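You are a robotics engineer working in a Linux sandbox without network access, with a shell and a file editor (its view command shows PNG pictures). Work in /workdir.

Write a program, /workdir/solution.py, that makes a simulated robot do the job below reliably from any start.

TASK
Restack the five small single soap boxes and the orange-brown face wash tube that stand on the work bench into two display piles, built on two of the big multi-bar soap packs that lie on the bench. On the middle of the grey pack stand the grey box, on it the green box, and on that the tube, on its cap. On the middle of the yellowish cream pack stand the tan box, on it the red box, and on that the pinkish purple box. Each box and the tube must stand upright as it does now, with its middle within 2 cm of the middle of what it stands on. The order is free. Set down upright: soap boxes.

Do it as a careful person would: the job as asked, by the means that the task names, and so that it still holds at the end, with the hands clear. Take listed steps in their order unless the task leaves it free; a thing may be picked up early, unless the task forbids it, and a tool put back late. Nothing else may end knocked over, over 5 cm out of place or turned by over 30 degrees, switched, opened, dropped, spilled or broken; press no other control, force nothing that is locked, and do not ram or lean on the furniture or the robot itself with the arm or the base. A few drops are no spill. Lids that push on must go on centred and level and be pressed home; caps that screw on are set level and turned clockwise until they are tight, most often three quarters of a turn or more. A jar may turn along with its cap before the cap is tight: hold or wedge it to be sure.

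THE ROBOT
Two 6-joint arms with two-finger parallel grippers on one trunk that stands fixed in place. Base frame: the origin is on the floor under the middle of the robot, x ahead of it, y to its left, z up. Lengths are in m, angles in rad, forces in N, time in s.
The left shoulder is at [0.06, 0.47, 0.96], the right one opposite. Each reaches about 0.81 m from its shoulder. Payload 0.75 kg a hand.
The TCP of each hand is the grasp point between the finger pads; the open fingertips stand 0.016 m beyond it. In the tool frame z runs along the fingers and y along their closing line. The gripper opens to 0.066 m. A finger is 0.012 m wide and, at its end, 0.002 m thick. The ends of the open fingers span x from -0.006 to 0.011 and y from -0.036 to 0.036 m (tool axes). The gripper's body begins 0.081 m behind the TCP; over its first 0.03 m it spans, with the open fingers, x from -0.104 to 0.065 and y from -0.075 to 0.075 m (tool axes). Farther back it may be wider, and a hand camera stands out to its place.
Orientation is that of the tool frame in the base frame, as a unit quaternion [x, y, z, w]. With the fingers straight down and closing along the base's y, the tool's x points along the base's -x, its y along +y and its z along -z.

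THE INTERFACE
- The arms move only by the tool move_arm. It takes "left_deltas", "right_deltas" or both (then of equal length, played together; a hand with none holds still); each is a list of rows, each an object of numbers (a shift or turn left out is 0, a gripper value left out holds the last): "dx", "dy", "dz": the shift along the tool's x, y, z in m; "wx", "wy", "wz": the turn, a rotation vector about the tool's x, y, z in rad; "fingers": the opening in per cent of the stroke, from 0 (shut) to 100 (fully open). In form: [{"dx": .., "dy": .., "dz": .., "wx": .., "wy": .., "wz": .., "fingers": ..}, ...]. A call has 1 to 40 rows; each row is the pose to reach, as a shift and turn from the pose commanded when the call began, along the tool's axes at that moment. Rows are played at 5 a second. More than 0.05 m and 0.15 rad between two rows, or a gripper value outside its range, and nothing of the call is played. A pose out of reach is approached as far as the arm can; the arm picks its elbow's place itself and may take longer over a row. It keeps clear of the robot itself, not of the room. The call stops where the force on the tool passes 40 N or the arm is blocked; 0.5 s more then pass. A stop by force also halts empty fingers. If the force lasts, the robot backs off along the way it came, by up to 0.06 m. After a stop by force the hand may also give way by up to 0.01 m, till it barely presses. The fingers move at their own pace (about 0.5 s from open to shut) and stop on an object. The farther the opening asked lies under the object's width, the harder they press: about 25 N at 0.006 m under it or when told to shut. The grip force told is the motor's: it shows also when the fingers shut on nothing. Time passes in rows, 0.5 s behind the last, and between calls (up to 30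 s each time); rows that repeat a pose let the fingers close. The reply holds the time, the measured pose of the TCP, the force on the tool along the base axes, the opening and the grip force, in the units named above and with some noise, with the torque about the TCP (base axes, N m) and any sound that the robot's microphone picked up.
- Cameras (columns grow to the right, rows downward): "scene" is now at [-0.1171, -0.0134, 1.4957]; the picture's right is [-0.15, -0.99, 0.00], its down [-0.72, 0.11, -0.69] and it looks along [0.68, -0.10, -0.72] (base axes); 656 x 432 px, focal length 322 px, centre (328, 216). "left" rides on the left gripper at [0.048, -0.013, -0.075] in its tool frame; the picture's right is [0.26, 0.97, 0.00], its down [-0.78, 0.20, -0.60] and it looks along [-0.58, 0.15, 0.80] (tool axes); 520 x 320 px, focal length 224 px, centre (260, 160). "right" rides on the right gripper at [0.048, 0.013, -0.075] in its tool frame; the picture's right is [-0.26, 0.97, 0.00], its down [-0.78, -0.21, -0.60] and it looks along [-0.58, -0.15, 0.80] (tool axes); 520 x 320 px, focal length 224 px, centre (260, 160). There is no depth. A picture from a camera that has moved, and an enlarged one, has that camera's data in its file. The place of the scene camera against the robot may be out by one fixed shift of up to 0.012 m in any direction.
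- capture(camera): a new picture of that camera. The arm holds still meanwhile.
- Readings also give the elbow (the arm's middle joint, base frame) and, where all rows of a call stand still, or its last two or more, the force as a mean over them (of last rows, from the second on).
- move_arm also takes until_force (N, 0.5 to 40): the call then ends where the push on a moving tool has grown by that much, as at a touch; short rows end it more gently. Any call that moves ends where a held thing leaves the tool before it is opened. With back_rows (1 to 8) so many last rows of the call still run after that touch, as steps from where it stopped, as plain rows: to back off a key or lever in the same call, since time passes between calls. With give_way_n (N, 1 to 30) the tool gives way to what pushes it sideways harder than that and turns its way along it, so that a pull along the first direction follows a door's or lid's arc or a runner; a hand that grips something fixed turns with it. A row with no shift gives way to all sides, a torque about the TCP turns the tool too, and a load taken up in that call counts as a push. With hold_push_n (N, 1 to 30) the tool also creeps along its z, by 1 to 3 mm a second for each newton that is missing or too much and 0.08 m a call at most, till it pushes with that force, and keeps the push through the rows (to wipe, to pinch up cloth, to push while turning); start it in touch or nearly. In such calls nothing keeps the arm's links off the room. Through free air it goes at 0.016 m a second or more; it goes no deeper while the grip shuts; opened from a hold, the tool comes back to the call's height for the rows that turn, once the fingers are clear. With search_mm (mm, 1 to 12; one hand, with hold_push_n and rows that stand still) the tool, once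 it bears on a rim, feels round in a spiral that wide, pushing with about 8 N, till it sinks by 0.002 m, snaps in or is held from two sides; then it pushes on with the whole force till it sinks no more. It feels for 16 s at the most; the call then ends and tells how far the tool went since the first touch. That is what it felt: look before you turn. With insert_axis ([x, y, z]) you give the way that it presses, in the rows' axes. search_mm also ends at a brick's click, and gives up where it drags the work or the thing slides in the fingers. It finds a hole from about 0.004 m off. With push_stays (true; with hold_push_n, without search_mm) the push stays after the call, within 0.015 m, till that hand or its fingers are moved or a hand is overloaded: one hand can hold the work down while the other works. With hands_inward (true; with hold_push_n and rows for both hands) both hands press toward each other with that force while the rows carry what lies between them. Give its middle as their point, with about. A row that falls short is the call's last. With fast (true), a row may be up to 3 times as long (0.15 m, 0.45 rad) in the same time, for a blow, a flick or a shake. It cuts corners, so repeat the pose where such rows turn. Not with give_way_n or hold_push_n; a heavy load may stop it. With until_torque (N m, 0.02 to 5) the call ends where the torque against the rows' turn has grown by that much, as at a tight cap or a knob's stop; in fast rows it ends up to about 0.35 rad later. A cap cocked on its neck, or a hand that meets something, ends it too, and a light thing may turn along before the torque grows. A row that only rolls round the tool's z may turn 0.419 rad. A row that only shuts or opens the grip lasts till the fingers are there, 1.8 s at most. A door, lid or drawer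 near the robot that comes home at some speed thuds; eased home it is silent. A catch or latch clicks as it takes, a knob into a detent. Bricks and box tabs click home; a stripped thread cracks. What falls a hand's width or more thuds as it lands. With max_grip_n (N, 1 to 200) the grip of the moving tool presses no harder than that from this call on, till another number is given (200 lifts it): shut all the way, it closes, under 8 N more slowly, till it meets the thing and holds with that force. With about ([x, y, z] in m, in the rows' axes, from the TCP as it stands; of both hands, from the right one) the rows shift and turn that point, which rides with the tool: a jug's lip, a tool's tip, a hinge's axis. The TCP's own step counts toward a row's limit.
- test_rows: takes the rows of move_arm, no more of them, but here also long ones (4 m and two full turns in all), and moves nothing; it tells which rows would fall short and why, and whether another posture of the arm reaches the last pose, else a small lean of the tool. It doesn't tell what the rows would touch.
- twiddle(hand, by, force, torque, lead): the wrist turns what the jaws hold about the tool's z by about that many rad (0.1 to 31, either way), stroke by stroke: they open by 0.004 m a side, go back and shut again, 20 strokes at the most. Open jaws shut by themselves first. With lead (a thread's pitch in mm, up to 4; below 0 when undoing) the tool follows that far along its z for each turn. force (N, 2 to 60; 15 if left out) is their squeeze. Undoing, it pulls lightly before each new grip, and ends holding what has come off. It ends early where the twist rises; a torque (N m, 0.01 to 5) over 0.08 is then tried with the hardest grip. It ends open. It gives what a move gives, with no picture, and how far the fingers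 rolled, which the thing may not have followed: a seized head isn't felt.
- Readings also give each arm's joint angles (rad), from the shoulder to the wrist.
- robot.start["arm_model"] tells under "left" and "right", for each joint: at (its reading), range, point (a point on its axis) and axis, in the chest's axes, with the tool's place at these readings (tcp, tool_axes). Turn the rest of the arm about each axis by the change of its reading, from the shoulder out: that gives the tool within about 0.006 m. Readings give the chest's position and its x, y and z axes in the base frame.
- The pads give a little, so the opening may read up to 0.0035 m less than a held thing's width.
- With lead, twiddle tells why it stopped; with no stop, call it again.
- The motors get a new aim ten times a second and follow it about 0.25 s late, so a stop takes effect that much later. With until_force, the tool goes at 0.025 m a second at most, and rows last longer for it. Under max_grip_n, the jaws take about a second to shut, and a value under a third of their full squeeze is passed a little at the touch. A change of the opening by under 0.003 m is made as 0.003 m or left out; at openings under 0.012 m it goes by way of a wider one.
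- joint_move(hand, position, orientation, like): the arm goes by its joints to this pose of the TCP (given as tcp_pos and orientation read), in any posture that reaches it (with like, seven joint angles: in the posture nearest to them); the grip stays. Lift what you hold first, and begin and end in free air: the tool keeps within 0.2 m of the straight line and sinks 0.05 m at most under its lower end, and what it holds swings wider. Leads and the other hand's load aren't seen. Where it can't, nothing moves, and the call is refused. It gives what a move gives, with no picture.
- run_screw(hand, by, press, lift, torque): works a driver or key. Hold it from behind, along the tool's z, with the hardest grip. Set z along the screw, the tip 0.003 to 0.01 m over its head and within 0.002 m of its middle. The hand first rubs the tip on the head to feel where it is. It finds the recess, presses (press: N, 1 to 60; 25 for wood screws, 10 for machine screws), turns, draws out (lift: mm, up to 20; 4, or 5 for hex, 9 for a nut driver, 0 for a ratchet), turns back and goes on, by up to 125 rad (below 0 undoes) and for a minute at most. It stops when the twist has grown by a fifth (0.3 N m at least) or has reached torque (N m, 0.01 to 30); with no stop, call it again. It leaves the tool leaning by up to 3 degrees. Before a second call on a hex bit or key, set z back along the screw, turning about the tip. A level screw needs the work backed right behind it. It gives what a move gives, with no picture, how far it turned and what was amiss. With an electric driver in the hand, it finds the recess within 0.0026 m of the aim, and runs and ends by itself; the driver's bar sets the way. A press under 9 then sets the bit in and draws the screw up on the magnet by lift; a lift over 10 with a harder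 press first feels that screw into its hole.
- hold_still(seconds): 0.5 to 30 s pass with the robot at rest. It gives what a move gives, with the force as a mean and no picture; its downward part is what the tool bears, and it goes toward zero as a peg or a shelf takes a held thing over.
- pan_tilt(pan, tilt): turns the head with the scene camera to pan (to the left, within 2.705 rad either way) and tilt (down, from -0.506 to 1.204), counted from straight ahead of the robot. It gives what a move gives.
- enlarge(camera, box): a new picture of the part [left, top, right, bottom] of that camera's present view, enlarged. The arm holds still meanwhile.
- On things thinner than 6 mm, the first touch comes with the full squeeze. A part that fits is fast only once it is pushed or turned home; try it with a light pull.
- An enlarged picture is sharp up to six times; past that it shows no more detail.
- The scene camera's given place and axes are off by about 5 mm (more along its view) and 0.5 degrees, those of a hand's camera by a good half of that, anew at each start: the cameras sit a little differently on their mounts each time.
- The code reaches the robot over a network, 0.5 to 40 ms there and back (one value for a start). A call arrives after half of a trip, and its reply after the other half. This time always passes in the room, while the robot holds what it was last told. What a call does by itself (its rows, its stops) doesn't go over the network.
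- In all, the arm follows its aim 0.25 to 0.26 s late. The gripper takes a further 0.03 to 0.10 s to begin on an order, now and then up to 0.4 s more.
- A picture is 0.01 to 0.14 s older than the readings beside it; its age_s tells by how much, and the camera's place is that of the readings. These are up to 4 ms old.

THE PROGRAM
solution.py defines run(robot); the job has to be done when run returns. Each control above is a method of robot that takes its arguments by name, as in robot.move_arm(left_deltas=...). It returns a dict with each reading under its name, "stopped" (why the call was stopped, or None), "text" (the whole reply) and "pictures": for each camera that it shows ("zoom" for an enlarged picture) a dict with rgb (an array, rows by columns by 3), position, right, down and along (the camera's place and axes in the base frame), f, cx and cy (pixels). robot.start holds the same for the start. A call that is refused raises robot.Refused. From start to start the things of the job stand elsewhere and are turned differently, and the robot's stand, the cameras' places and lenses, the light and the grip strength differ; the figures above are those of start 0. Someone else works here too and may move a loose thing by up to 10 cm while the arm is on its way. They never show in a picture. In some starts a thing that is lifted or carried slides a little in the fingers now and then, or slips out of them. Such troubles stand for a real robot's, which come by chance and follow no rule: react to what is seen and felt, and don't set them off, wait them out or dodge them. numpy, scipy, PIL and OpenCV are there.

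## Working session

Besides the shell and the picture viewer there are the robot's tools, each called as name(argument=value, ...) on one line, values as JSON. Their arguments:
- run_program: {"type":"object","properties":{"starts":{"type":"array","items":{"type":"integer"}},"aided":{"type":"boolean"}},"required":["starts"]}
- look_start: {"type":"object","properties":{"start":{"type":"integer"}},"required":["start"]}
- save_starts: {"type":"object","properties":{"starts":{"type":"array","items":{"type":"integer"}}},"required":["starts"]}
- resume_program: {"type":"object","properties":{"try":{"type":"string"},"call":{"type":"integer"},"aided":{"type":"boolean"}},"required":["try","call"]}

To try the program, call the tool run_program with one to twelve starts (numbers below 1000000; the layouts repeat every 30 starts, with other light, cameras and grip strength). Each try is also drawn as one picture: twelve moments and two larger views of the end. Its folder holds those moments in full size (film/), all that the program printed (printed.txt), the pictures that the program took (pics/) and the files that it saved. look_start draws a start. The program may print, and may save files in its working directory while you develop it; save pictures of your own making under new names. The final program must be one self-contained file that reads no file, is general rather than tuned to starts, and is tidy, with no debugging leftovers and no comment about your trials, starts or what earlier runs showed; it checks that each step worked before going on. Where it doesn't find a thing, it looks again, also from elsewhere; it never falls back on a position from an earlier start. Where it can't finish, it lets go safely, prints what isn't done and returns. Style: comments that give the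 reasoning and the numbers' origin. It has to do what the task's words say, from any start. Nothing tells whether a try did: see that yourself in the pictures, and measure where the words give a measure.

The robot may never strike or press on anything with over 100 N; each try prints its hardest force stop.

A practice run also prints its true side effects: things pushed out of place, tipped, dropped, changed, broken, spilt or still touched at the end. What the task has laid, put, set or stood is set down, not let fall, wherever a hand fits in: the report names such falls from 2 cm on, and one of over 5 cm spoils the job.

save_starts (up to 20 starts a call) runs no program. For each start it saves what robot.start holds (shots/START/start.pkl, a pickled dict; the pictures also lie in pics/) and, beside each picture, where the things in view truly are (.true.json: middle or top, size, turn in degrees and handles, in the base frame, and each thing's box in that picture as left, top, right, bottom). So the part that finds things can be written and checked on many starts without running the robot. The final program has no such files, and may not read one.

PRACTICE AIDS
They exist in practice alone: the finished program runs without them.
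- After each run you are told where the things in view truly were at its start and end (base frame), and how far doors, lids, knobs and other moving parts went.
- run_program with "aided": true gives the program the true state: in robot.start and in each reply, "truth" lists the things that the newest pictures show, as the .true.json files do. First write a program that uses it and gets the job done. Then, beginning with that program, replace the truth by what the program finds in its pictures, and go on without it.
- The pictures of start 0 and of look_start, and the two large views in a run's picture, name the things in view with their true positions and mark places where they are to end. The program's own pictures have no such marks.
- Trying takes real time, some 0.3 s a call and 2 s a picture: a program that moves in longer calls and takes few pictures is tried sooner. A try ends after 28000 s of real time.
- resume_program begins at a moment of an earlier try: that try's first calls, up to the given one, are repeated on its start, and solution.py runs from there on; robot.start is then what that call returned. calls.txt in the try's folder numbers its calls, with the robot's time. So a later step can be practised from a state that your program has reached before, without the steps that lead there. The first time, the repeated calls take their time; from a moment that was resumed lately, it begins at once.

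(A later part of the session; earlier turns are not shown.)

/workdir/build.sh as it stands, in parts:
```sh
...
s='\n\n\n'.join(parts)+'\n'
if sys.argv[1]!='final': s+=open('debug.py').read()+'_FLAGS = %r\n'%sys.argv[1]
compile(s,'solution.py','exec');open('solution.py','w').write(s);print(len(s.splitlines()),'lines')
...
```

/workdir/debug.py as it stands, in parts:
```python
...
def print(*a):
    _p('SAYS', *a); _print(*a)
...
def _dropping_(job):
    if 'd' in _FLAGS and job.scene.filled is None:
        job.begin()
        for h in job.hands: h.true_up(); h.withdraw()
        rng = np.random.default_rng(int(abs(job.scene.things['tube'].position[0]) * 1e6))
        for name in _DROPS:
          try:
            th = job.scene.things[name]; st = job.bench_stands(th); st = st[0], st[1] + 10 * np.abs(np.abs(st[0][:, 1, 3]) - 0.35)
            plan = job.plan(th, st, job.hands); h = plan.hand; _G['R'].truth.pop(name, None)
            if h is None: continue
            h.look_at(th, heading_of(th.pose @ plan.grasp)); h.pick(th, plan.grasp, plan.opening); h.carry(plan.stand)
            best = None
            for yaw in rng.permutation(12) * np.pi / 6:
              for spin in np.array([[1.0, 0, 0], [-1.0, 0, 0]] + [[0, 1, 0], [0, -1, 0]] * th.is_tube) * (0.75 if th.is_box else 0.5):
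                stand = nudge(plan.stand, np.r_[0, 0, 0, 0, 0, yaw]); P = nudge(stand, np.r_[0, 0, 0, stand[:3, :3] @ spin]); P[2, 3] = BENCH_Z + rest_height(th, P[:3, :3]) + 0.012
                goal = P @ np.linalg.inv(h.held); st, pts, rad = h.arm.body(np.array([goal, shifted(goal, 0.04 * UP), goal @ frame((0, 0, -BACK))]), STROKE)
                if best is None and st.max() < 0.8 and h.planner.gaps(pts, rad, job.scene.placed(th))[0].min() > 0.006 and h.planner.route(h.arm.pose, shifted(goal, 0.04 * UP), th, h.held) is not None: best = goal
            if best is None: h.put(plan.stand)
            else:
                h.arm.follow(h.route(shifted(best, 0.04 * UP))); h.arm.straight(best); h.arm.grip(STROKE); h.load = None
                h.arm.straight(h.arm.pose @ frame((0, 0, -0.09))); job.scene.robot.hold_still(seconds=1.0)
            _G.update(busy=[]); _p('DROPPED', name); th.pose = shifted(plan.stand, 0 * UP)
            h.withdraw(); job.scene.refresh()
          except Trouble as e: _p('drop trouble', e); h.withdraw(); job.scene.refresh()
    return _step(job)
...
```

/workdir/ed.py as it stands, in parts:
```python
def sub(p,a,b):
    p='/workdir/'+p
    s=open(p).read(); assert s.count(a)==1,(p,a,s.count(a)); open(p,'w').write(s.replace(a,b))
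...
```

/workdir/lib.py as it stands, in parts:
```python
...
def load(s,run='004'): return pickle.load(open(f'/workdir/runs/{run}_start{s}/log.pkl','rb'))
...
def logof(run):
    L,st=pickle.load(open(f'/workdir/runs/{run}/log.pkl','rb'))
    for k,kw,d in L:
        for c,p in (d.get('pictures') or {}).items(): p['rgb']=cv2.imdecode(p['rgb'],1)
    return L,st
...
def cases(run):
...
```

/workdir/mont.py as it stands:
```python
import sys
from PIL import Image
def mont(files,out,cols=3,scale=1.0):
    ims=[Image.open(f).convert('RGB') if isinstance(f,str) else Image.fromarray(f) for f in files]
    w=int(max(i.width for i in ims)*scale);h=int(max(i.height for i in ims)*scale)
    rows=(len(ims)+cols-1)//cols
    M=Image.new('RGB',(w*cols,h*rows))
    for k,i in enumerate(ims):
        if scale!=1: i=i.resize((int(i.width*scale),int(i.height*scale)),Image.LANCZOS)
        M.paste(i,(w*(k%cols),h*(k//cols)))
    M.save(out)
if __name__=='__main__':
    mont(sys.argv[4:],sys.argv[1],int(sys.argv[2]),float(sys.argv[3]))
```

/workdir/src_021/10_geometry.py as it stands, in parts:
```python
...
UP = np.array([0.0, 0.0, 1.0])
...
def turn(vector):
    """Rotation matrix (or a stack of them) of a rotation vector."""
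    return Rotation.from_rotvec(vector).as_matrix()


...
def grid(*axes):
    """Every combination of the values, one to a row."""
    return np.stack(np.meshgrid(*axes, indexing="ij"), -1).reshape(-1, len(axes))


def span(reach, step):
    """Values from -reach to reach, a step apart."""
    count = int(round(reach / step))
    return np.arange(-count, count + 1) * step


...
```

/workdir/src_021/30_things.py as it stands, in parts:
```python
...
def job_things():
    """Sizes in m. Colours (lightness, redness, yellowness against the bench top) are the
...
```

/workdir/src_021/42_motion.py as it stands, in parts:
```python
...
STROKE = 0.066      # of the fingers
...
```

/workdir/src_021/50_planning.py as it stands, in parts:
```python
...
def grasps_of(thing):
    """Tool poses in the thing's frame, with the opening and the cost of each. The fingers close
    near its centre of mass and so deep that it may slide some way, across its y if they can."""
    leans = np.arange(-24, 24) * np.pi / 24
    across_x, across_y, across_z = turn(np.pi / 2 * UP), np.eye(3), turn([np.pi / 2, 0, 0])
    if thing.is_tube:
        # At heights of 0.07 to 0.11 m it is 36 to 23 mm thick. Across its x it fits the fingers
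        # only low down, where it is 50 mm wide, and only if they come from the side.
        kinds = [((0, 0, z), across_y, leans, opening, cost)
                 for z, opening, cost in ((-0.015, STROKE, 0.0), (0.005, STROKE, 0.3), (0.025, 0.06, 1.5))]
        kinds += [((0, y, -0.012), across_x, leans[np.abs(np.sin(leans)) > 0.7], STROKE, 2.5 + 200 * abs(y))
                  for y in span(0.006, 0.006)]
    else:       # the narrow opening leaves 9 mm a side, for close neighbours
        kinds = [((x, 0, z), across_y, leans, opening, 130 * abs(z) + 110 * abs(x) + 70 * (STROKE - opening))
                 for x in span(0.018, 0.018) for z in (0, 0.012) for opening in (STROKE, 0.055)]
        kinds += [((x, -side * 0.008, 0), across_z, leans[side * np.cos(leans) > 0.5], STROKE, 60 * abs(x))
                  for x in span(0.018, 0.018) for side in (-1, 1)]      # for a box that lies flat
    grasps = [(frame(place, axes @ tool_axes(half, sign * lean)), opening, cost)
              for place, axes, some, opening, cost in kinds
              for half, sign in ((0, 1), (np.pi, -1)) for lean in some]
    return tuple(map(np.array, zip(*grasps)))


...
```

```bash
cd /workdir; grep -n "stopped\|SAYS\|DROPPED\|PICK\|find\|truth" runs/022_start97/trace.txt | cut -c1-200
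```

```text
10: 48  62.2 PICK right tan box lean 15 head 90 [0. 0. 0.] 0.066
17: 66  87.4 DROPPED tan box
18: 69  92.8 !! truth: tan box moved [0.374, -0.239, 0.934] -> [0.356, -0.233, 0.868] yaw 120.0->65.0 tilt 90
20: 95  92.8   find tan box 1.37 known err [-0.   0.4  0.2] tilt 90/90.0 [0.356, -0.233, 0.868] 90
22: 99 108.0 PICK right grey box lean 38 head 90 [0. 0. 0.] 0.055
30:123 146.0 DROPPED grey box
31:126 151.0 !! truth: grey box moved [0.405, -0.56, 0.936] -> [0.39, -0.572, 0.868] yaw 120.0->-44.0 tilt 90
33:143 151.0   find grey box 1.13 known err [ 0.3 -1.7  0.2] tilt 90/90.0 [0.39, -0.572, 0.868] 90
35:147 161.8 PICK left tube lean 60 head -113 [ 0.  0. 25.] 0.06
42:168 194.2 DROPPED tube
43:171 200.8 !! truth: tube moved [0.493, 0.362, 0.989] -> [0.486, 0.307, 0.866] yaw 119.0->-39.0 tilt 95
45:205 200.8   find tube 1.06 known err [-2.6 -1.7  2.5] tilt 95/93.8 [0.486, 0.307, 0.866] 95
49:219 240.7 PICK right grey box lean 15 head 136 [18. -8.  0.] 0.066
66:265 300.6 PICK right grey box lean 8 head 121 [18.  0.  0.] 0.066
85:312 358.1 PICK left green box lean 53 head 89 [ 0.  0. 12.] 0.066
103:362 409.4 PICK right tan box lean 15 head 65 [18. -8.  0.] 0.066
119:411 467.0 PICK right tan box lean 15 head 119 [0. 0. 0.] 0.066
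136:460 515.7 PICK right red box lean 23 head -90 [0. 0. 0.] 0.066
154:514 562.9 PICK right purple box lean 38 head -90 [0. 0. 0.] 0.066
171:566 608.5 PICK left tube lean 19 head -129 [  0.  -6. -12.] 0.066
174:575 618.7 !! stopped stopped in row 2 (left hand): the force on the tool passed its limit at 40 N (the readings are from after the stop); the commanded pose is now the measured one
175:576 619.4 TROUBLE in follow the left arm fell short (stopped in row 2 (left hand): the force on the tool passed its limit at 40 N (the readings are from after the stop); the commanded pose is now 
176:576 619.4 TROUBLE in pick the left arm fell short (stopped in row 2 (left hand): the force on the tool passed its limit at 40 N (the readings are from after the stop); the commanded pose is now th
177:576 619.4 SAYS Trouble: the left arm fell short (stopped in row 2 (left hand): the force on the tool passed its limit at 40 N (the readings are from after the stop); the commanded pose is now the 
180:593 634.4 PICK left tube lean 19 head -129 [  0.  -6. -12.] 0.066
185:611 652.0 !! stopped stopped in row 6 (left hand): the held thing left the tool; the commanded pose is now the measured one
186:612 652.7 TROUBLE in follow the left arm fell short (stopped in row 6 (left hand): the held thing left the tool; the commanded pose is now the measured one) b0.91 a12
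187:612 652.7 TROUBLE in pick the left arm fell short (stopped in row 6 (left hand): the held thing left the tool; the commanded pose is now the measured one) b0.91 a12
188:612 652.7 SAYS Trouble: the left arm fell short (stopped in row 6 (left hand): the held thing left the tool; the commanded pose is now the measured one).
189:629 662.0   find tube 1.57 known err [-3.5 -1.5  2.6] tilt 95/93.7 [0.496, 0.303, 0.866] 95
192:632 671.6 PICK left tube lean 20 head -118 [  0.  -6. -12.] 0.066
196:645 684.9 !! stopped stopped in row 2 (left hand): the force on the tool passed its limit at 42 N (the readings are from after the stop); the commanded pose is now the measured one
197:646 685.7 TROUBLE in follow the left arm fell short (stopped in row 2 (left hand): the force on the tool passed its limit at 42 N (the readings are from after the stop); the commanded pose is now 
198:646 685.7 TROUBLE in pick the left arm fell short (stopped in row 2 (left hand): the force on the tool passed its limit at 42 N (the readings are from after the stop); the commanded pose is now th
199:646 685.7 SAYS Trouble: the left arm fell short (stopped in row 2 (left hand): the force on the tool passed its limit at 42 N (the readings are from after the stop); the commanded pose is now the 
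202:663 700.7 PICK left tube lean 37 head -118 [  0.  -6. -12.] 0.066
207:679 717.8 !! stopped stopped in row 1 (left hand): the force on the tool passed its limit at 46 N (the readings are from after the stop); the commanded pose is now the measured one
208:680 718.5 TROUBLE in pick the left arm fell short (stopped in row 1 (left hand): the force on the tool passed its limit at 46 N (the readings are from after the stop); the commanded pose is now th
209:680 718.5 SAYS Trouble: the left arm fell short (stopped in row 1 (left hand): the force on the tool passed its limit at 46 N (the readings are from after the stop); the commanded pose is now the 
211:699 728.4   find tube 1.67 known err [-3.2 -2.5  2.8] tilt 95/93.5 [0.453, 0.293, 0.866] 95
214:702 738.1 PICK left tube lean 19 head -114 [  0.  -6. -12.] 0.066
229:748 777.5 SAYS Both piles stand.
```

```bash
cd /workdir; export OMP_NUM_THREADS=1 OPENBLAS_NUM_THREADS=1; sed -n 168,229p runs/022_start97/trace.txt | cut -c1-150 | grep -v TROUBLE; cat > t48.py <<'E'
from lib import *
import sys
run=sys.argv[1]; L,_=logof(run)
for n in range(int(sys.argv[2]),int(sys.argv[3])+1):
    k,kw,d=L[n-1]
    if k in('move_arm','joint_move'):
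        s='left' if 'left_deltas' in kw or kw.get('hand')=='left' else 'right'
        print(n,k,len(kw.get(s+'_deltas',[])),d[s+'_tcp_pos'],d[s+'_ft_force'],d[s+'_grip_width'],d[s+'_grip_force'],np.round(d[s+'_joint angles'],2).tolist(),(d['stopped'] or '')[:50])
    else: print(n,k,kw.get('camera'))
E
python t48.py 022_start97 566 577; python t48.py 022_start97 602 613;  python t48.py 022_start97 636 646; python t48.py 022_start97 668 681
```

```text
547 592.0   letgo [1.6 1.0 0.5|0.5 -0.6 -0.1]
563 601.4 plan tube -> tube 13.0 48
566 608.5   sight tube [-0.2 -0.3 1.3|0.6 0.6 0.1] tubee0.93/69 greyk0.29/21 greyx0.69/56 dq [ 0.7 -0.3 -0.1 -3.2  2.4  0.9] [ 5.1  2.8  1.5  0.7 -1.2
566 608.5 PICK left tube lean 19 head -129 [  0.  -6. -12.] 0.066
569 612.7   sight tube [-0.1 0.0 -0.0|-0.0 0.0 -0.0] tubee1.16/37
571 614.3   sight tube [-0.1 -0.0 0.0|-0.0 0.0 -0.0] tubee1.14/37
575 618.7 !! stopped stopped in row 2 (left hand): the force on the tool passed its limit at 40 N (the readings are from after the stop); the commande
576 619.4 SAYS Trouble: the left arm fell short (stopped in row 2 (left hand): the force on the tool passed its limit at 40 N (the readings are from a
590 627.4 plan tube -> tube 16.0 48
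593 634.4   sight tube [0.3 -0.0 0.2|0.4 0.4 -0.0] tubee0.93/75 greyk0.25/21 greyx0.69/50 dq [ 0.6 -0.2 -0.  -3.   2.8  0.8] [ 6.6  1.9  2.6  0.7 -1.1
593 634.4 PICK left tube lean 19 head -129 [  0.  -6. -12.] 0.066
596 637.6   sight tube [-0.1 0.0 0.0|-0.0 0.0 -0.0] tubee1.16/37
598 639.2   sight tube [-0.1 -0.0 0.0|-0.0 0.0 -0.0] tubee1.14/37
604 644.5   sight tube [-0.2 -0.0 -0.1|-0.0 0.0 0.0] tubee1.01/37
610 649.4   load [8.8 -2.2 6.8|6.0 4.6 0.7] b0.91 a12 w51.9 err [ 6.   3.5 -4.2] tilt 95/98.2
611 652.0 !! stopped stopped in row 6 (left hand): the held thing left the tool; the commanded pose is now the measured one
612 652.7 SAYS Trouble: the left arm fell short (stopped in row 6 (left hand): the held thing left the tool; the commanded pose is now the measured on
629 662.0   find tube 1.57 known err [-3.5 -1.5  2.6] tilt 95/93.7 [0.496, 0.303, 0.866] 95
629 662.0 plan tube -> tube 19.2 48
632 671.6   sight tube [-0.3 2.0 -0.7|0.1 -0.1 0.2] tubee0.63/109 greex0.69/12 greyk-0.17/0 greyx0.59/80 dq [ 0.7 -0.2 -0.  -2.9  2.7  0.7] [ 5.4  2.9
632 671.6 PICK left tube lean 20 head -118 [  0.  -6. -12.] 0.066
635 676.0   sight tube [-0.1 -0.1 0.1|-0.0 -0.0 -0.0] tubee1.17/35
637 677.5   sight tube [-0.1 -0.1 0.1|-0.0 -0.0 -0.0] tubee1.17/36
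643 682.8   sight tube [-0.2 -0.1 -0.0|-0.0 0.0 -0.0] tubee1.01/40
645 684.9 !! stopped stopped in row 2 (left hand): the force on the tool passed its limit at 42 N (the readings are from after the stop); the commande
646 685.7 SAYS Trouble: the left arm fell short (stopped in row 2 (left hand): the force on the tool passed its limit at 42 N (the readings are from a
660 693.6 plan tube -> tube 19.3 48
663 700.7   sight tube [0.3 0.1 -1.0|0.0 0.2 0.1] tubee0.68/109 greyk-0.07/2 greyx0.61/80 dq [ 0.7 -0.1  0.  -2.9  2.7  0.7] [ 5.7  2.9  2.4  0.5 -1.1
663 700.7 PICK left tube lean 37 head -118 [  0.  -6. -12.] 0.066
665 706.2   still tube b0.98 a1 err [-3.4 -1.5  2.6] tilt 95/93.7
666 706.2   sight tube [-0.2 -0.1 -0.1|-0.0 0.0 -0.0] tubee1.14/37
668 707.9   sight tube [-0.2 -0.1 -0.1|-0.0 0.0 -0.0] tubee1.13/42
674 713.3   sight tube [-0.3 -0.2 -0.2|-0.0 0.0 -0.0] tubee1.06/19
679 717.8 !! stopped stopped in row 1 (left hand): the force on the tool passed its limit at 46 N (the readings are from after the stop); the commande
680 718.5 SAYS Trouble: the left arm fell short (stopped in row 1 (left hand): the force on the tool passed its limit at 46 N (the readings are from a
689 728.4   still tube b-0.24 a109 err [39.6  8.5  2.6] tilt 95/93.7
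699 728.4   find tube 1.67 known err [-3.2 -2.5  2.8] tilt 95/93.5 [0.453, 0.293, 0.866] 95
699 728.4 plan tube -> tube 21.9 48
702 738.1   sight tube [1.4 0.8 0.5|0.0 0.4 0.0] tubee0.71/109 greyk0.01/12 greyx0.62/56 dq [ 0.6  0.1 -0.  -2.9  2.9  0.5] [ 7.4  3.8  3.8  0.2 -1.1 
702 738.1 PICK left tube lean 19 head -114 [  0.  -6. -12.] 0.066
705 742.5   sight tube [-0.1 -0.1 0.1|-0.0 -0.0 -0.0] tubee1.17/35
707 744.0   sight tube [-0.2 -0.2 0.1|-0.0 -0.0 -0.0] tubee1.16/35
712 748.4   sight tube [-0.2 -0.2 0.0|-0.0 -0.0 -0.0] tubee1.01/37
715 751.0   load [0.0 0.0 0.0|0.0 0.0 0.0] b0.94 a7 w52.4 err [-6.4 -1.6  2.8] tilt 95/93.3
717 753.1   load [0.0 0.0 0.0|0.0 0.0 0.0] b0.81 a8 w52.4 err [-6.8 -2.1  2.9] tilt 95/93.4
719 757.8   load [5.9 5.4 2.0|2.8 1.1 0.4] b0.84 a80 w52.4 err [-1.2  0.5  2. ] tilt 28/27.7
721 761.2   load [-0.9 0.1 -2.6|1.0 0.1 0.1] b0.88 a91 w52.4 err [-2.2  1.5  1.6] tilt 1/1.1
724 761.2 PUT [ 476.2   49.9 1121.5]
724 761.2   watch [-0.0 -0.0 0.0|-0.0 -0.0 -0.0] b0.85 a35 err [-2.2  1.5  1.6] tilt 1/1.1 [ 481.    52.4 1166.6]
726 763.7   load [-0.0 0.0 0.3|0.2 0.1 0.0] b0.96 a91 w52.4 err [-1.9  0.7  2.1] tilt 1/0.4
726 763.7   watch [0.0 -0.0 0.0|0.0 0.0 0.0] b0.96 a91 err [-1.9  0.7  2.1] tilt 1/0.4 [ 476.3   48.7 1142.1]
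728 765.4   load [0.6 -0.0 0.1|-0.2 0.1 0.0] b0.92 a90 w52.4 err [-2.5  0.7  1.7] tilt 1/0.3
731 765.4   watch [0.0 0.0 0.0|-0.0 -0.0 0.0] b0.87 a34 err [-1.5  0.7  2.7] tilt 1/0.3 [ 475.7   49.6 1128.7]
733 768.4   letgo [-1.8 -0.9 2.8|-0.9 0.0 -0.2]
748 777.5 SAYS Both piles stand.
566 capture left
567 move_arm 11 [0.4663, 0.3107, 0.9437] [15.8, -6.3, -1.2] 0.0659 0.0 [0.45, 0.11, 0.0, 1.88, -0.23, 0.8, -1.68] 
568 enlarge scene
569 capture left
570 move_arm 4 [0.4744, 0.3099, 0.9117] [-0.5, 0.5, 6.5] 0.0659 0.0 [0.44, 0.18, 0.0, 1.9, -0.24, 0.72, -1.66] 
571 capture left
572 move_arm 5 [0.4864, 0.3087, 0.8783] [-21.4, 7.3, 9.2] 0.0659 0.1 [0.43, 0.27, 0.0, 1.9, -0.26, 0.63, -1.65] 
573 move_arm 2 [0.4869, 0.3085, 0.8781] [-26.1, 10.6, 15.1] 0.0659 0.0 [0.43, 0.28, 0.0, 1.9, -0.26, 0.63, -1.65] 
574 move_arm 2 [0.487, 0.3082, 0.8775] [-30.8, 9.8, 21.7] 0.0659 0.2 [0.43, 0.28, 0.0, 1.9, -0.26, 0.62, -1.65] 
575 move_arm 2 [0.4867, 0.3083, 0.8779] [0.2, 0.4, 3.6] 0.0659 0.0 [0.42, 0.28, 0.0, 1.9, -0.25, 0.63, -1.66] stopped in row 2 (left hand): the force on the too
576 joint_move 0 [0.4889, 0.3066, 0.8784] [-11.9, 4.2, 9.2] 0.0659 0.1 [0.42, 0.28, 0.0, 1.9, -0.25, 0.61, -1.66] 
577 move_arm 6 [0.4768, 0.3051, 0.9164] [0.4, 0.6, -10.4] 0.0659 0.0 [0.44, 0.18, 0.0, 1.89, -0.22, 0.72, -1.69] 
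602 move_arm 2 [0.489, 0.3079, 0.8783] [-19.0, 6.3, 15.3] 0.0659 0.1 [0.42, 0.27, 0.0, 1.9, -0.25, 0.61, -1.66] 
603 move_arm 2 [0.4888, 0.3076, 0.8782] [-3.6, 1.4, 21.2] 0.0658 0.0 [0.43, 0.28, 0.0, 1.9, -0.26, 0.61, -1.65] 
604 capture left
605 move_arm 2 [0.4886, 0.3072, 0.8779] [-2.5, -0.4, 25.4] 0.0657 0.1 [0.43, 0.28, 0.0, 1.9, -0.26, 0.61, -1.67] 
606 move_arm 2 [0.4889, 0.3076, 0.8779] [-5.8, -0.2, 29.3] 0.0657 0.0 [0.43, 0.28, 0.0, 1.9, -0.26, 0.61, -1.65] 
607 move_arm 2 [0.4889, 0.3077, 0.8779] [-1.2, -3.0, 29.9] 0.0655 0.0 [0.43, 0.28, 0.0, 1.9, -0.26, 0.61, -1.65] 
608 move_arm 2 [0.4884, 0.3077, 0.8776] [-9.6, 1.5, 23.9] 0.065 0.1 [0.43, 0.28, 0.0, 1.9, -0.26, 0.61, -1.65] 
609 move_arm 2 [0.4861, 0.3108, 0.8753] [-9.7, 2.6, 29.0] 0.0519 31.1 [0.42, 0.28, 0.0, 1.9, -0.25, 0.62, -1.66] 
610 enlarge scene
611 move_arm 6 [0.4836, 0.3115, 0.9013] [0.1, 0.6, -3.0] 0.0 24.4 [0.42, 0.23, 0.0, 1.86, -0.21, 0.72, -1.69] stopped in row 6 (left hand): the held thing left 
612 joint_move 0 [0.4827, 0.311, 0.9001] [-4.3, 1.5, 10.1] 0.0 24.0 [0.42, 0.23, 0.0, 1.86, -0.21, 0.72, -1.69] 
613 move_arm 6 [0.45, 0.3346, 0.9179] [13.9, -7.9, -3.6] 0.0 23.9 [0.39, 0.11, 0.0, 1.96, -0.17, 0.8, -1.73] 
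636 move_arm 4 [0.4815, 0.3026, 0.9137] [-3.1, 0.3, 3.3] 0.0659 0.1 [0.47, 0.22, 0.0, 1.85, -0.31, 0.76, -1.4] 
637 capture left
638 move_arm 5 [0.4938, 0.3039, 0.8786] [-18.1, 4.9, 8.9] 0.0659 0.7 [0.45, 0.3, 0.0, 1.85, -0.32, 0.68, -1.4] 
639 move_arm 2 [0.4946, 0.3031, 0.8784] [-22.8, 6.4, 14.0] 0.0659 0.0 [0.45, 0.31, 0.0, 1.84, -0.32, 0.67, -1.42] 
640 move_arm 2 [0.4957, 0.3033, 0.8782] [-15.2, 2.7, 24.5] 0.0659 0.2 [0.45, 0.31, 0.0, 1.85, -0.33, 0.67, -1.4] 
641 move_arm 2 [0.4958, 0.3033, 0.8781] [-11.7, 0.4, 32.2] 0.0659 0.5 [0.45, 0.31, 0.0, 1.85, -0.33, 0.66, -1.4] 
642 move_arm 2 [0.4958, 0.3034, 0.8781] [-15.4, 3.1, 32.3] 0.0659 0.8 [0.45, 0.31, 0.0, 1.85, -0.33, 0.66, -1.39] 
643 capture left
644 move_arm 2 [0.4958, 0.3033, 0.8781] [-19.1, 5.2, 32.9] 0.0659 0.3 [0.45, 0.31, 0.0, 1.85, -0.33, 0.66, -1.4] 
645 move_arm 2 [0.4952, 0.3033, 0.8787] [-1.8, -1.1, 4.8] 0.0659 0.9 [0.45, 0.3, 0.0, 1.85, -0.33, 0.67, -1.4] stopped in row 2 (left hand): the force on the too
646 joint_move 0 [0.4961, 0.3029, 0.8787] [-10.2, 3.6, 18.5] 0.0659 0.3 [0.45, 0.31, 0.0, 1.85, -0.33, 0.66, -1.4] 
668 capture left
669 move_arm 5 [0.4931, 0.296, 0.8784] [-5.0, -1.7, 10.6] 0.0659 0.5 [0.64, 0.39, 0.0, 1.83, -0.88, 0.87, -0.82] 
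670 move_arm 2 [0.4949, 0.2956, 0.8785] [-22.1, 9.0, 10.2] 0.0659 0.1 [0.64, 0.4, 0.0, 1.82, -0.87, 0.88, -0.83] 
671 move_arm 2 [0.4952, 0.2954, 0.8781] [-7.2, -7.9, 19.7] 0.0659 0.4 [0.63, 0.4, 0.0, 1.82, -0.87, 0.87, -0.84] 
672 move_arm 2 [0.4948, 0.2954, 0.8783] [-8.0, -8.8, 22.2] 0.0659 0.1 [0.63, 0.39, 0.0, 1.83, -0.88, 0.86, -0.82] 
673 move_arm 2 [0.4949, 0.2957, 0.8785] [-21.9, 5.7, 18.0] 0.0659 0.5 [0.63, 0.39, 0.0, 1.83, -0.88, 0.86, -0.82] 
674 capture left
675 move_arm 2 [0.4957, 0.2961, 0.8782] [-22.1, 5.3, 20.3] 0.0659 1.0 [0.63, 0.4, 0.0, 1.82, -0.87, 0.87, -0.83] 
676 move_arm 2 [0.4955, 0.2957, 0.8778] [-8.5, -9.2, 28.6] 0.0659 0.0 [0.64, 0.4, 0.0, 1.82, -0.88, 0.87, -0.82] 
677 move_arm 2 [0.4955, 0.2956, 0.8778] [-8.5, -9.7, 31.2] 0.0659 0.3 [0.64, 0.39, 0.0, 1.82, -0.88, 0.87, -0.82] 
678 move_arm 2 [0.4951, 0.2955, 0.8776] [-8.4, -8.1, 30.0] 0.0659 1.0 [0.64, 0.39, 0.0, 1.82, -0.88, 0.87, -0.83] 
679 move_arm 2 [0.4945, 0.2954, 0.8776] [-0.7, 1.5, -2.0] 0.0596 0.0 [0.64, 0.39, 0.0, 1.82, -0.88, 0.87, -0.84] stopped in row 1 (left hand): the force on the too
680 joint_move 0 [0.4949, 0.2956, 0.8773] [-5.2, -4.3, 18.4] 0.0603 1.1 [0.63, 0.39, 0.0, 1.82, -0.88, 0.87, -0.84] 
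681 move_arm 6 [0.4704, 0.2814, 0.8961] [2.1, -1.5, -10.8] 0.0522 31.2 [0.69, 0.34, 0.0, 1.83, -0.8, 0.96, -0.86] 
```

```bash
cd /workdir; export OMP_NUM_THREADS=1 OPENBLAS_NUM_THREADS=1; python - <<'E'
from ed import *
sub('src/50_planning.py','''        # At heights of 0.07 to 0.11 m it is 36 to 23 mm thick. Across its x it fits the fingers
        # only low down, where it is 50 mm wide, and only if they come from the side.
''','''        # At heights of 0.07 to 0.11 m it is 36 to 23 mm thick. Across its x it fits the fingers
        # only low down, where it is 50 mm wide, and only if they come from the side. Where it
        # lies rolled over, fingers that stay level keep off the bench.
''')
sub('src/50_planning.py','''        kinds += [((0, y, -0.012), across_x, leans[np.abs(np.sin(leans)) > 0.7], STROKE, 2.5 + 200 * abs(y))
                  for y in span(0.006, 0.006)]
''','''        kinds += [((0, y, -0.012), turn(roll * UP) @ across_x, leans[np.abs(np.sin(leans)) > 0.7], STROKE,
                   2.5 + 200 * abs(y) + 2 * abs(roll)) for y in span(0.006, 0.006) for roll in span(0.2, 0.2)]
''')
sub('debug.py',"for name in _DROPS:","for name in (('tube',) if 't' in _FLAGS else _DROPS):")
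E
cat > t49.py <<'E'
from lib import *
import time
# the lying tube of 022_97 as the program saw it
C=pickle.load(open('runs/022_start97/cases.pkl','rb'))
for c in C:
    if c[5]=='tube' and c[0]=='track' and c[1] in (566,632,702):
        P=c[8][0]; print(c[1],np.round(P[:3,3],4),np.round(P[2,:3],3))
print(len(grasps_of(job_things()['tube'])[0]))
E
python t49.py; ./build.sh xdt
```

```text
566 [0.4797 0.3043 0.8686] [-0.272 -0.96  -0.066]
632 [0.4888 0.3004 0.8686] [-0.281 -0.958 -0.064]
702 [0.4462 0.2894 0.8687] [-0.273 -0.96  -0.061]
756
2140 lines
```

```bash
cd /workdir; python - <<'E'
from ed import *
sub('src/50_planning.py','''                   2.5 + 200 * abs(y) + 2 * abs(roll)) for y in span(0.006, 0.006) for roll in span(0.2, 0.2)]
''','''                   2.5 + 200 * abs(y) + 2 * abs(roll))
                  for y, roll in grid(span(0.006, 0.006), span(0.25, 0.25))]
''')
E
./build.sh xdt
```

```text
2141 lines
```

run_program(starts=[97,92,93,98,100,101], aided=true)

```text
start 97: the program ran to its end; ended at 374 s after 388 calls; force stops 0; side effects: none; picture: runs/023_start97/film.png
truly, at the start (base frame, m): menthol soap box middle [0.367, 0.015, 0.882], turned 90.0 degrees; dusty rose soap pack middle [0.476, 0.051, 0.879], turned 115.0 degrees; shea soap box middle [0.321, -0.178, 0.882], turned 90.0 degrees; dusty lemon soap pack middle [0.488, -0.132, 0.878], turned 22.0 degrees; aloe soap box middle [0.392, 0.293, 0.882], turned 90.0 degrees; tulsi soap box middle [0.318, -0.373, 0.882], turned 90.0 degrees; honey soap box middle [0.436, -0.391, 0.882], turned 90.0 degrees; clay face wash tube middle [0.476, 0.358, 0.935], turned 67.0 degrees; shelf care card middle [0.62, -0.32, 0.85], turned -90.0 degrees
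truly, at the end (base frame, m): menthol soap box middle [0.476, 0.052, 0.941], turned 62.0 degrees; dusty rose soap pack middle [0.476, 0.051, 0.879], turned 114.0 degrees; shea soap box middle [0.49, -0.132, 0.938], turned 59.0 degrees; dusty lemon soap pack middle [0.488, -0.132, 0.878], turned 22.0 degrees; aloe soap box middle [0.479, 0.051, 1.005], turned -95.0 degrees; tulsi soap box middle [0.493, -0.133, 1.002], turned 59.0 degrees; honey soap box middle [0.496, -0.133, 1.066], turned 59.0 degrees; clay face wash tube middle [0.481, 0.05, 1.122], turned 33.0 degrees
truly, parts that move: stamp's sprung foot slides from 0 (shut) to 12 (open) mm: -0 at the start, -0 to -0 on the way, -0 at the end; kitchen scale tare button slides from 0 (shut) to 2 (open) mm: -0 at the start, -0 to -0 on the way, -0 at the end; scan key slides from 0 (shut) to 2 (open) mm: -0 at the start, -0 to -0 on the way, -0 at the end; spray bottle trigger turns from 0 (shut) to 20 (open) degrees: -0 at the start, -0 to -0 on the way, -0 at the end; print key slides from 0 (shut) to 2 (open) mm: -0 at the start, -0 to -0 on the way, -0 at the end; top pedestal drawer slides from 0 (shut) to 455 (open) mm: 0 at the start, 0 to 0 on the way, 0 at the end
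Both piles stand.

start 92: the program ran to its end; ended at 566 s after 564 calls; force stops 0; side effects: none; picture: runs/023_start92/film.png
truly, at the start (base frame, m): menthol soap box middle [0.384, 0.163, 0.882], turned 90.0 degrees; dusty rose soap pack middle [0.464, 0.139, 0.879], turned -178.0 degrees; shea soap box middle [0.366, -0.171, 0.882], turned 90.0 degrees; dusty lemon soap pack middle [0.566, -0.114, 0.878], turned 148.0 degrees; aloe soap box middle [0.472, 0.335, 0.882], turned 90.0 degrees; tulsi soap box middle [0.521, -0.26, 0.882], turned 90.0 degrees; honey soap box middle [0.559, -0.367, 0.882], turned 90.0 degrees; clay face wash tube middle [0.579, 0.169, 0.935], turned -14.0 degrees
truly, at the end (base frame, m): menthol soap box middle [0.462, 0.142, 0.941], turned -87.0 degrees; dusty rose soap pack middle [0.465, 0.139, 0.879], turned -178.0 degrees; shea soap box middle [0.57, -0.113, 0.938], turned 66.0 degrees; dusty lemon soap pack middle [0.566, -0.114, 0.878], turned 148.0 degrees; aloe soap box middle [0.464, 0.143, 1.005], turned 94.0 degrees; tulsi soap box middle [0.575, -0.113, 1.002], turned -107.0 degrees; honey soap box middle [0.58, -0.114, 1.066], turned 50.0 degrees; clay face wash tube middle [0.462, 0.142, 1.122], turned -161.0 degrees
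truly, parts that move: stamp's sprung foot slides from 0 (shut) to 12 (open) mm: -0 at the start, -0 to -0 on the way, -0 at the end; scan key slides from 0 (shut) to 2 (open) mm: -0 at the start, -0 to -0 on the way, -0 at the end; spray bottle trigger turns from 0 (shut) to 20 (open) degrees: -0 at the start, -0 to -0 on the way, -0 at the end; kitchen scale tare button slides from 0 (shut) to 2 (open) mm: -0 at the start, -0 to -0 on the way, -0 at the end; print key slides from 0 (shut) to 2 (open) mm: -0 at the start, -0 to -0 on the way, -0 at the end; top pedestal drawer slides from 0 (shut) to 455 (open) mm: 0 at the start, 0 to 0 on the way, 0 at the end
Trouble: the tube can't be set down there as it is held.
Both piles stand.

start 93: the program ran to its end; ended at 480 s after 512 calls; force stops 0; side effects: none; picture: runs/023_start93/film.png
truly, at the start (base frame, m): menthol soap box middle [0.476, 0.185, 0.882], turned 90.0 degrees; dusty rose soap pack middle [0.614, 0.162, 0.879], turned 100.0 degrees; shea soap box middle [0.457, -0.073, 0.882], turned 90.0 degrees; dusty lemon soap pack middle [0.606, -0.03, 0.878], turned 113.0 degrees; aloe soap box middle [0.527, 0.428, 0.882], turned 90.0 degrees; tulsi soap box middle [0.421, -0.224, 0.882], turned 90.0 degrees; honey soap box middle [0.605, -0.274, 0.882], turned 90.0 degrees; clay face wash tube middle [0.614, 0.511, 0.935], turned -14.0 degrees
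truly, at the end (base frame, m): menthol soap box middle [0.615, 0.161, 0.941], turned 123.0 degrees; dusty rose soap pack middle [0.614, 0.162, 0.879], turned 100.0 degrees; shea soap box middle [0.607, -0.031, 0.938], turned 122.0 degrees; dusty lemon soap pack middle [0.606, -0.03, 0.878], turned 113.0 degrees; aloe soap box middle [0.618, 0.161, 1.005], turned -56.0 degrees; tulsi soap box middle [0.611, -0.031, 1.002], turned 46.0 degrees; honey soap box middle [0.616, -0.031, 1.066], turned 53.0 degrees; clay face wash tube middle [0.621, 0.16, 1.122], turned -145.0 degrees
truly, parts that move: stamp's sprung foot slides from 0 (shut) to 12 (open) mm: -0 at the start, -0 to -0 on the way, -0 at the end; scan key slides from 0 (shut) to 2 (open) mm: -0 at the start, -0 to -0 on the way, -0 at the end; spray bottle trigger turns from 0 (shut) to 20 (open) degrees: -0 at the start, -0 to -0 on the way, -0 at the end; kitchen scale tare button slides from 0 (shut) to 2 (open) mm: -0 at the start, -0 to -0 on the way, -0 at the end; print key slides from 0 (shut) to 2 (open) mm: -0 at the start, -0 to -0 on the way, -0 at the end; label printer lid turns from 0 (shut) to 105 (open) degrees: -0 at the start, -0 to -0 on the way, -0 at the end; top pedestal drawer slides from 0 (shut) to 455 (open) mm: 0 at the start, 0 to 0 on the way, 0 at the end
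Trouble: the grey box is no longer where it was.
Both piles stand.

start 98: the program ran to its end; ended at 428 s after 429 calls; force stops 0; side effects: none; picture: runs/023_start98/film.png
truly, at the start (base frame, m): menthol soap box middle [0.454, 0.031, 0.882], turned 90.0 degrees; dusty rose soap pack middle [0.612, 0.068, 0.879], turned -159.0 degrees; shea soap box middle [0.424, -0.197, 0.882], turned 90.0 degrees; dusty lemon soap pack middle [0.606, -0.119, 0.878], turned 11.0 degrees; aloe soap box middle [0.436, 0.229, 0.882], turned 90.0 degrees; tulsi soap box middle [0.576, -0.269, 0.882], turned 90.0 degrees; honey soap box middle [0.49, -0.465, 0.882], turned 90.0 degrees; clay face wash tube middle [0.527, 0.347, 0.935], turned -26.0 degrees
truly, at the end (base frame, m): menthol soap box middle [0.613, 0.068, 0.941], turned 133.0 degrees; dusty rose soap pack middle [0.612, 0.068, 0.879], turned -159.0 degrees; shea soap box middle [0.607, -0.118, 0.938], turned 55.0 degrees; dusty lemon soap pack middle [0.606, -0.119, 0.878], turned 11.0 degrees; aloe soap box middle [0.614, 0.068, 1.005], turned 126.0 degrees; tulsi soap box middle [0.61, -0.118, 1.002], turned 48.0 degrees; honey soap box middle [0.613, -0.118, 1.066], turned 40.0 degrees; clay face wash tube middle [0.614, 0.068, 1.122], turned 20.0 degrees
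truly, parts that move: stamp's sprung foot slides from 0 (shut) to 12 (open) mm: -0 at the start, -0 to -0 on the way, -0 at the end; spray bottle trigger turns from 0 (shut) to 20 (open) degrees: -0 at the start, -0 to -0 on the way, -0 at the end; scan key slides from 0 (shut) to 2 (open) mm: -0 at the start, -0 to -0 on the way, -0 at the end; kitchen scale tare button slides from 0 (shut) to 2 (open) mm: -0 at the start, -0 to -0 on the way, -0 at the end; print key slides from 0 (shut) to 2 (open) mm: -0 at the start, -0 to -0 on the way, -0 at the end; top pedestal drawer slides from 0 (shut) to 455 (open) mm: 0 at the start, 0 to 0 on the way, 0 at the end
Both piles stand.

start 100: the program ran to its end; ended at 464 s after 454 calls; force stops 0; side effects: none; picture: runs/023_start100/film.png
truly, at the start (base frame, m): menthol soap box middle [0.314, 0.1, 0.882], turned 90.0 degrees; dusty rose soap pack middle [0.481, 0.139, 0.879], turned 154.0 degrees; shea soap box middle [0.312, -0.114, 0.882], turned 90.0 degrees; dusty lemon soap pack middle [0.496, -0.037, 0.878], turned 28.0 degrees; aloe soap box middle [0.312, 0.337, 0.882], turned 90.0 degrees; tulsi soap box middle [0.396, -0.122, 0.882], turned 90.0 degrees; honey soap box middle [0.538, -0.264, 0.882], turned 90.0 degrees; clay face wash tube middle [0.419, 0.312, 0.935], turned -105.0 degrees; shelf care card middle [0.62, -0.17, 0.85], turned -90.0 degrees; dusty aqua soap pack middle [0.67, 0.15, 0.878], turned 90.0 degrees
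truly, at the end (base frame, m): menthol soap box middle [0.482, 0.135, 0.941], turned -62.0 degrees; dusty rose soap pack middle [0.481, 0.139, 0.879], turned 154.0 degrees; shea soap box middle [0.497, -0.036, 0.938], turned 72.0 degrees; dusty lemon soap pack middle [0.496, -0.037, 0.878], turned 28.0 degrees; aloe soap box middle [0.485, 0.135, 1.005], turned 118.0 degrees; tulsi soap box middle [0.498, -0.034, 1.002], turned 80.0 degrees; honey soap box middle [0.498, -0.032, 1.066], turned -107.0 degrees; clay face wash tube middle [0.486, 0.136, 1.122], turned 178.0 degrees
truly, parts that move: stamp's sprung foot slides from 0 (shut) to 12 (open) mm: -0 at the start, -0 to -0 on the way, -0 at the end; kitchen scale tare button slides from 0 (shut) to 2 (open) mm: -0 at the start, -0 to -0 on the way, -0 at the end; scan key slides from 0 (shut) to 2 (open) mm: -0 at the start, -0 to -0 on the way, -0 at the end; print key slides from 0 (shut) to 2 (open) mm: -0 at the start, -0 to -0 on the way, -0 at the end; top pedestal drawer slides from 0 (shut) to 455 (open) mm: 0 at the start, 0 to 0 on the way, 0 at the end; label printer lid turns from 0 (shut) to 105 (open) degrees: -0 at the start, -0 to -0 on the way, -0 at the end; spray bottle trigger turns from 0 (shut) to 20 (open) degrees: -0 at the start, -0 to -0 on the way, -0 at the end
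Both piles stand.

start 101: the program ran to its end; ended at 471 s after 475 calls; force stops 0; side effects: none; picture: runs/023_start101/film.png
truly, at the start (base frame, m): menthol soap box middle [0.384, 0.005, 0.882], turned 90.0 degrees; dusty rose soap pack middle [0.523, 0.144, 0.879], turned -79.0 degrees; shea soap box middle [0.527, -0.156, 0.882], turned 90.0 degrees; dusty lemon soap pack middle [0.565, -0.017, 0.878], turned 35.0 degrees; aloe soap box middle [0.397, 0.213, 0.882], turned 90.0 degrees; tulsi soap box middle [0.445, -0.301, 0.882], turned 90.0 degrees; honey soap box middle [0.538, -0.404, 0.882], turned 90.0 degrees; clay face wash tube middle [0.545, 0.275, 0.935], turned 6.0 degrees
truly, at the end (base frame, m): menthol soap box middle [0.524, 0.142, 0.941], turned 87.0 degrees; dusty rose soap pack middle [0.523, 0.144, 0.879], turned -79.0 degrees; shea soap box middle [0.566, -0.014, 0.938], turned 50.0 degrees; dusty lemon soap pack middle [0.565, -0.017, 0.878], turned 35.0 degrees; aloe soap box middle [0.526, 0.143, 1.005], turned 95.0 degrees; tulsi soap box middle [0.568, -0.014, 1.002], turned -130.0 degrees; honey soap box middle [0.573, -0.016, 1.066], turned 57.0 degrees; clay face wash tube middle [0.528, 0.143, 1.122], turned -150.0 degrees
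truly, parts that move: stamp's sprung foot slides from 0 (shut) to 12 (open) mm: -0 at the start, -0 to -0 on the way, -0 at the end; scan key slides from 0 (shut) to 2 (open) mm: -0 at the start, -0 to -0 on the way, -0 at the end; spray bottle trigger turns from 0 (shut) to 20 (open) degrees: -0 at the start, -0 to -0 on the way, -0 at the end; kitchen scale tare button slides from 0 (shut) to 2 (open) mm: -0 at the start, -0 to -0 on the way, -0 at the end; top pedestal drawer slides from 0 (shut) to 455 (open) mm: 0 at the start, 0 to 0 on the way, 0 at the end; print key slides from 0 (shut) to 2 (open) mm: -0 at the start, -0 to -0 on the way, -0 at the end; label printer lid turns from 0 (shut) to 105 (open) degrees: -0 at the start, -0 to -0 on the way, -0 at the end
Trouble: the left arm fell short (stopped in row 6 (left hand): the held thing left the tool; the commanded pose is now the measured one).
Trouble: the left arm fell short (stopped in row 6 (left hand): the held thing left the tool; the commanded pose is now the measured one).
Both piles stand.
```

```bash
cd /workdir; for s in 92 93 101; do echo == $s; grep -n "stopped\|SAYS\|DROPPED\|PICK\|find\|truth\|still.*b0.[0-4].*a[1-9][0-9]" runs/023_start$s/trace.txt | cut -c1-170; done; for s in 92 93 97 98 100 101; do grep END runs/023_start$s/trace.txt | grep -o "\], [0-9]*)" | tr '\n' ' '; echo; done
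```

```text
== 92
9: 47  64.2 PICK left tube lean 53 head -13 [ 0.  0. 25.] 0.06
17: 68  95.2 DROPPED tube
18: 71 101.1 !! truth: green box moved [0.472, 0.335, 0.882] -> [0.471, 0.338, 0.882] yaw 90.0->91.0 tilt 0
19: 71 101.1 !! truth: tube moved [0.557, 0.306, 0.993] -> [0.517, 0.272, 0.867] yaw -62.0->107.0 tilt 95
21: 89 101.1   find tube 1.46 known err [-6.4 -0.   0.9] tilt 95/94.6 [0.517, 0.272, 0.867] 95
25:103 120.3 PICK right tan box lean 38 head 91 [ 0.  0. 12.] 0.066
43:151 170.3 PICK left grey box lean 15 head 91 [ 0.  0. 12.] 0.055
58:185 200.2 !! truth: grey box moved [0.385, 0.163, 0.882] -> [0.385, 0.163, 0.915] yaw 90.0->90.0 tilt 0
60:187 208.6 !! truth: grey box moved [0.385, 0.163, 0.915] -> [0.463, 0.141, 0.994] yaw 90.0->-88.0 tilt 1
64:193 212.1 !! truth: grey box moved [0.463, 0.141, 0.994] -> [0.465, 0.139, 0.966] yaw -88.0->-88.0 tilt 0
67:196 214.0 !! truth: grey box moved [0.465, 0.139, 0.966] -> [0.464, 0.143, 0.952] yaw -88.0->-88.0 tilt 0
71:208 228.9 !! truth: grey box moved [0.464, 0.143, 0.952] -> [0.462, 0.143, 0.941] yaw -87.0->-87.0 tilt 0
74:222 236.1 PICK left green box lean 23 head -88 [0. 0. 0.] 0.066
79:234 247.2 !! truth: tube moved [0.517, 0.272, 0.867] -> [0.518, 0.267, 0.866] yaw 107.0->106.0 tilt 95
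92:274 283.9 PICK right red box lean 15 head 91 [0. 0. 0.] 0.066
109:321 327.4 PICK right red box lean 53 head -30 [0. 0. 0.] 0.066
127:370 380.4 PICK right purple box lean 15 head -89 [0. 0. 0.] 0.055
144:416 432.3 PICK right purple box lean 53 head -30 [0. 0. 0.] 0.066
162:467 479.3 PICK left tube lean 4 head 16 [  0.  -6. -12.] 0.066
168:481 492.4 SAYS Trouble: the tube can't be set down there as it is held.
182:520 523.9 PICK left tube lean 14 head 120 [  0.  -6. -12.] 0.066
197:564 564.8 SAYS Both piles stand.
== 93
10: 52  62.7 PICK left tube lean 68 head -15 [0. 0. 5.] 0.066
18: 74  92.5 DROPPED tube
19: 77  98.1 !! truth: tube moved [0.465, 0.328, 0.985] -> [0.458, 0.372, 0.866] yaw -59.0->7.0 tilt 95
21: 92  98.1   find tube 1.26 known err [-1.3  1.1  1.6] tilt 95/95.2 [0.458, 0.372, 0.866] 95
24:107 111.0 PICK left grey box lean 38 head -90 [ 0.  0. 12.] 0.066
42:163 165.3 PICK left green box lean 53 head 90 [ 0.  0. 12.] 0.066
55:196 195.7   still grey box b0.23 a73 err [ 1.   0.3 -0.5] tilt 0/0.0
57:196 195.7 SAYS Trouble: the grey box is no longer where it was.
59:204 195.7   still grey box b0.21 a74 err [ 1.   0.3 -0.5] tilt 0/0.0
60:232 195.7   find grey box 1.03 known err [ 1.7  0.5 -1.3] tilt 0/0.0 [0.615, 0.161, 0.941] 0
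71:272 248.6 PICK left tan box lean 60 head -90 [18.  0.  0.] 0.066
88:319 289.1 PICK right red box lean 60 head 90 [ 0.  0. 12.] 0.066
105:369 340.0 PICK right purple box lean 30 head 90 [0. 0. 0.] 0.066
121:411 383.2 PICK right purple box lean 68 head 60 [-18.   0.  12.] 0.066
138:463 431.0 PICK left tube lean 13 head 98 [  0.  -6. -12.] 0.066
153:512 478.8 SAYS Both piles stand.
== 101
10: 49  62.9 PICK left tube lean 60 head 6 [ 0.  0. 25.] 0.06
18: 72  94.8 DROPPED tube
19: 75  99.9 !! truth: tube moved [0.462, 0.364, 0.989] -> [0.44, 0.406, 0.866] yaw -59.0->14.0 tilt 95
21: 90  99.9   find tube 1.19 known err [0.9 0.2 1.1] tilt 95/96.0 [0.44, 0.406, 0.866] 95
24:104 113.1 PICK left grey box lean 45 head -90 [0. 0. 0.] 0.066
41:152 155.4 PICK right tan box lean 45 head 90 [0. 0. 0.] 0.066
58:203 201.2 PICK left green box lean 45 head -90 [0. 0. 0.] 0.066
75:255 246.4 PICK right red box lean 53 head -90 [0. 0. 0.] 0.066
93:310 306.9 PICK right purple box lean 60 head 90 [-18.   0.  12.] 0.066
110:366 360.1 PICK left tube lean 14 head 104 [  0.  -6. -12.] 0.066
115:376 371.2 !! stopped stopped in row 6 (left hand): the held thing left the tool; the commanded pose is now the measured one
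116:377 371.9 TROUBLE in follow the left arm fell short (stopped in row 6 (left hand): the held thing left the tool; the commanded pose is now the measured one) b1.05 a42
117:377 371.9 TROUBLE in pick the left arm fell short (stopped in row 6 (left hand): the held thing left the tool; the commanded pose is now the measured one) b1.05 a42
118:377 371.9 SAYS Trouble: the left arm fell short (stopped in row 6 (left hand): the held thing left the tool; the commanded pose is now the measured one).
119:395 380.6   find tube 1.57 known err [ 0.4 -0.4  1.1] tilt 95/96.0 [0.446, 0.408, 0.866] 95
122:398 392.3 PICK left tube lean 13 head 105 [  0.  -6. -12.] 0.066
127:409 404.8 !! stopped stopped in row 6 (left hand): the held thing left the tool; the commanded pose is now the measured one
128:410 405.5 TROUBLE in follow the left arm fell short (stopped in row 6 (left hand): the held thing left the tool; the commanded pose is now the measured one) b1.06 a42
129:410 405.5 TROUBLE in pick the left arm fell short (stopped in row 6 (left hand): the held thing left the tool; the commanded pose is now the measured one) b1.06 a42
130:410 405.5 SAYS Trouble: the left arm fell short (stopped in row 6 (left hand): the held thing left the tool; the commanded pose is now the measured one).
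131:427 414.2   find tube 1.55 known err [-0.1 -0.4  1. ] tilt 95/96.1 [0.442, 0.411, 0.866] 95
134:430 425.2 PICK left tube lean 14 head 112 [  0.  -6. -12.] 0.066
149:475 468.7 SAYS Both piles stand.
], 0) ], 0) ], 0) ], 0) ], 0) ], 0) ], 0) ], 0) 
], 0) ], 0) ], 0) ], 0) ], 0) ], 0) ], 0) ], 0) 
], 0) ], 0) ], 0) ], 0) ], 0) ], 0) ], 0) ], 0) 
], 0) ], 0) ], 0) ], 0) ], 0) ], 0) ], 0) ], 0) 
], 0) ], 0) ], 0) ], 0) ], 0) ], 0) ], 0) ], 0) 
], 0) ], 0) ], 0) ], 0) ], 0) ], 0) ], 0) ], 0) 
```

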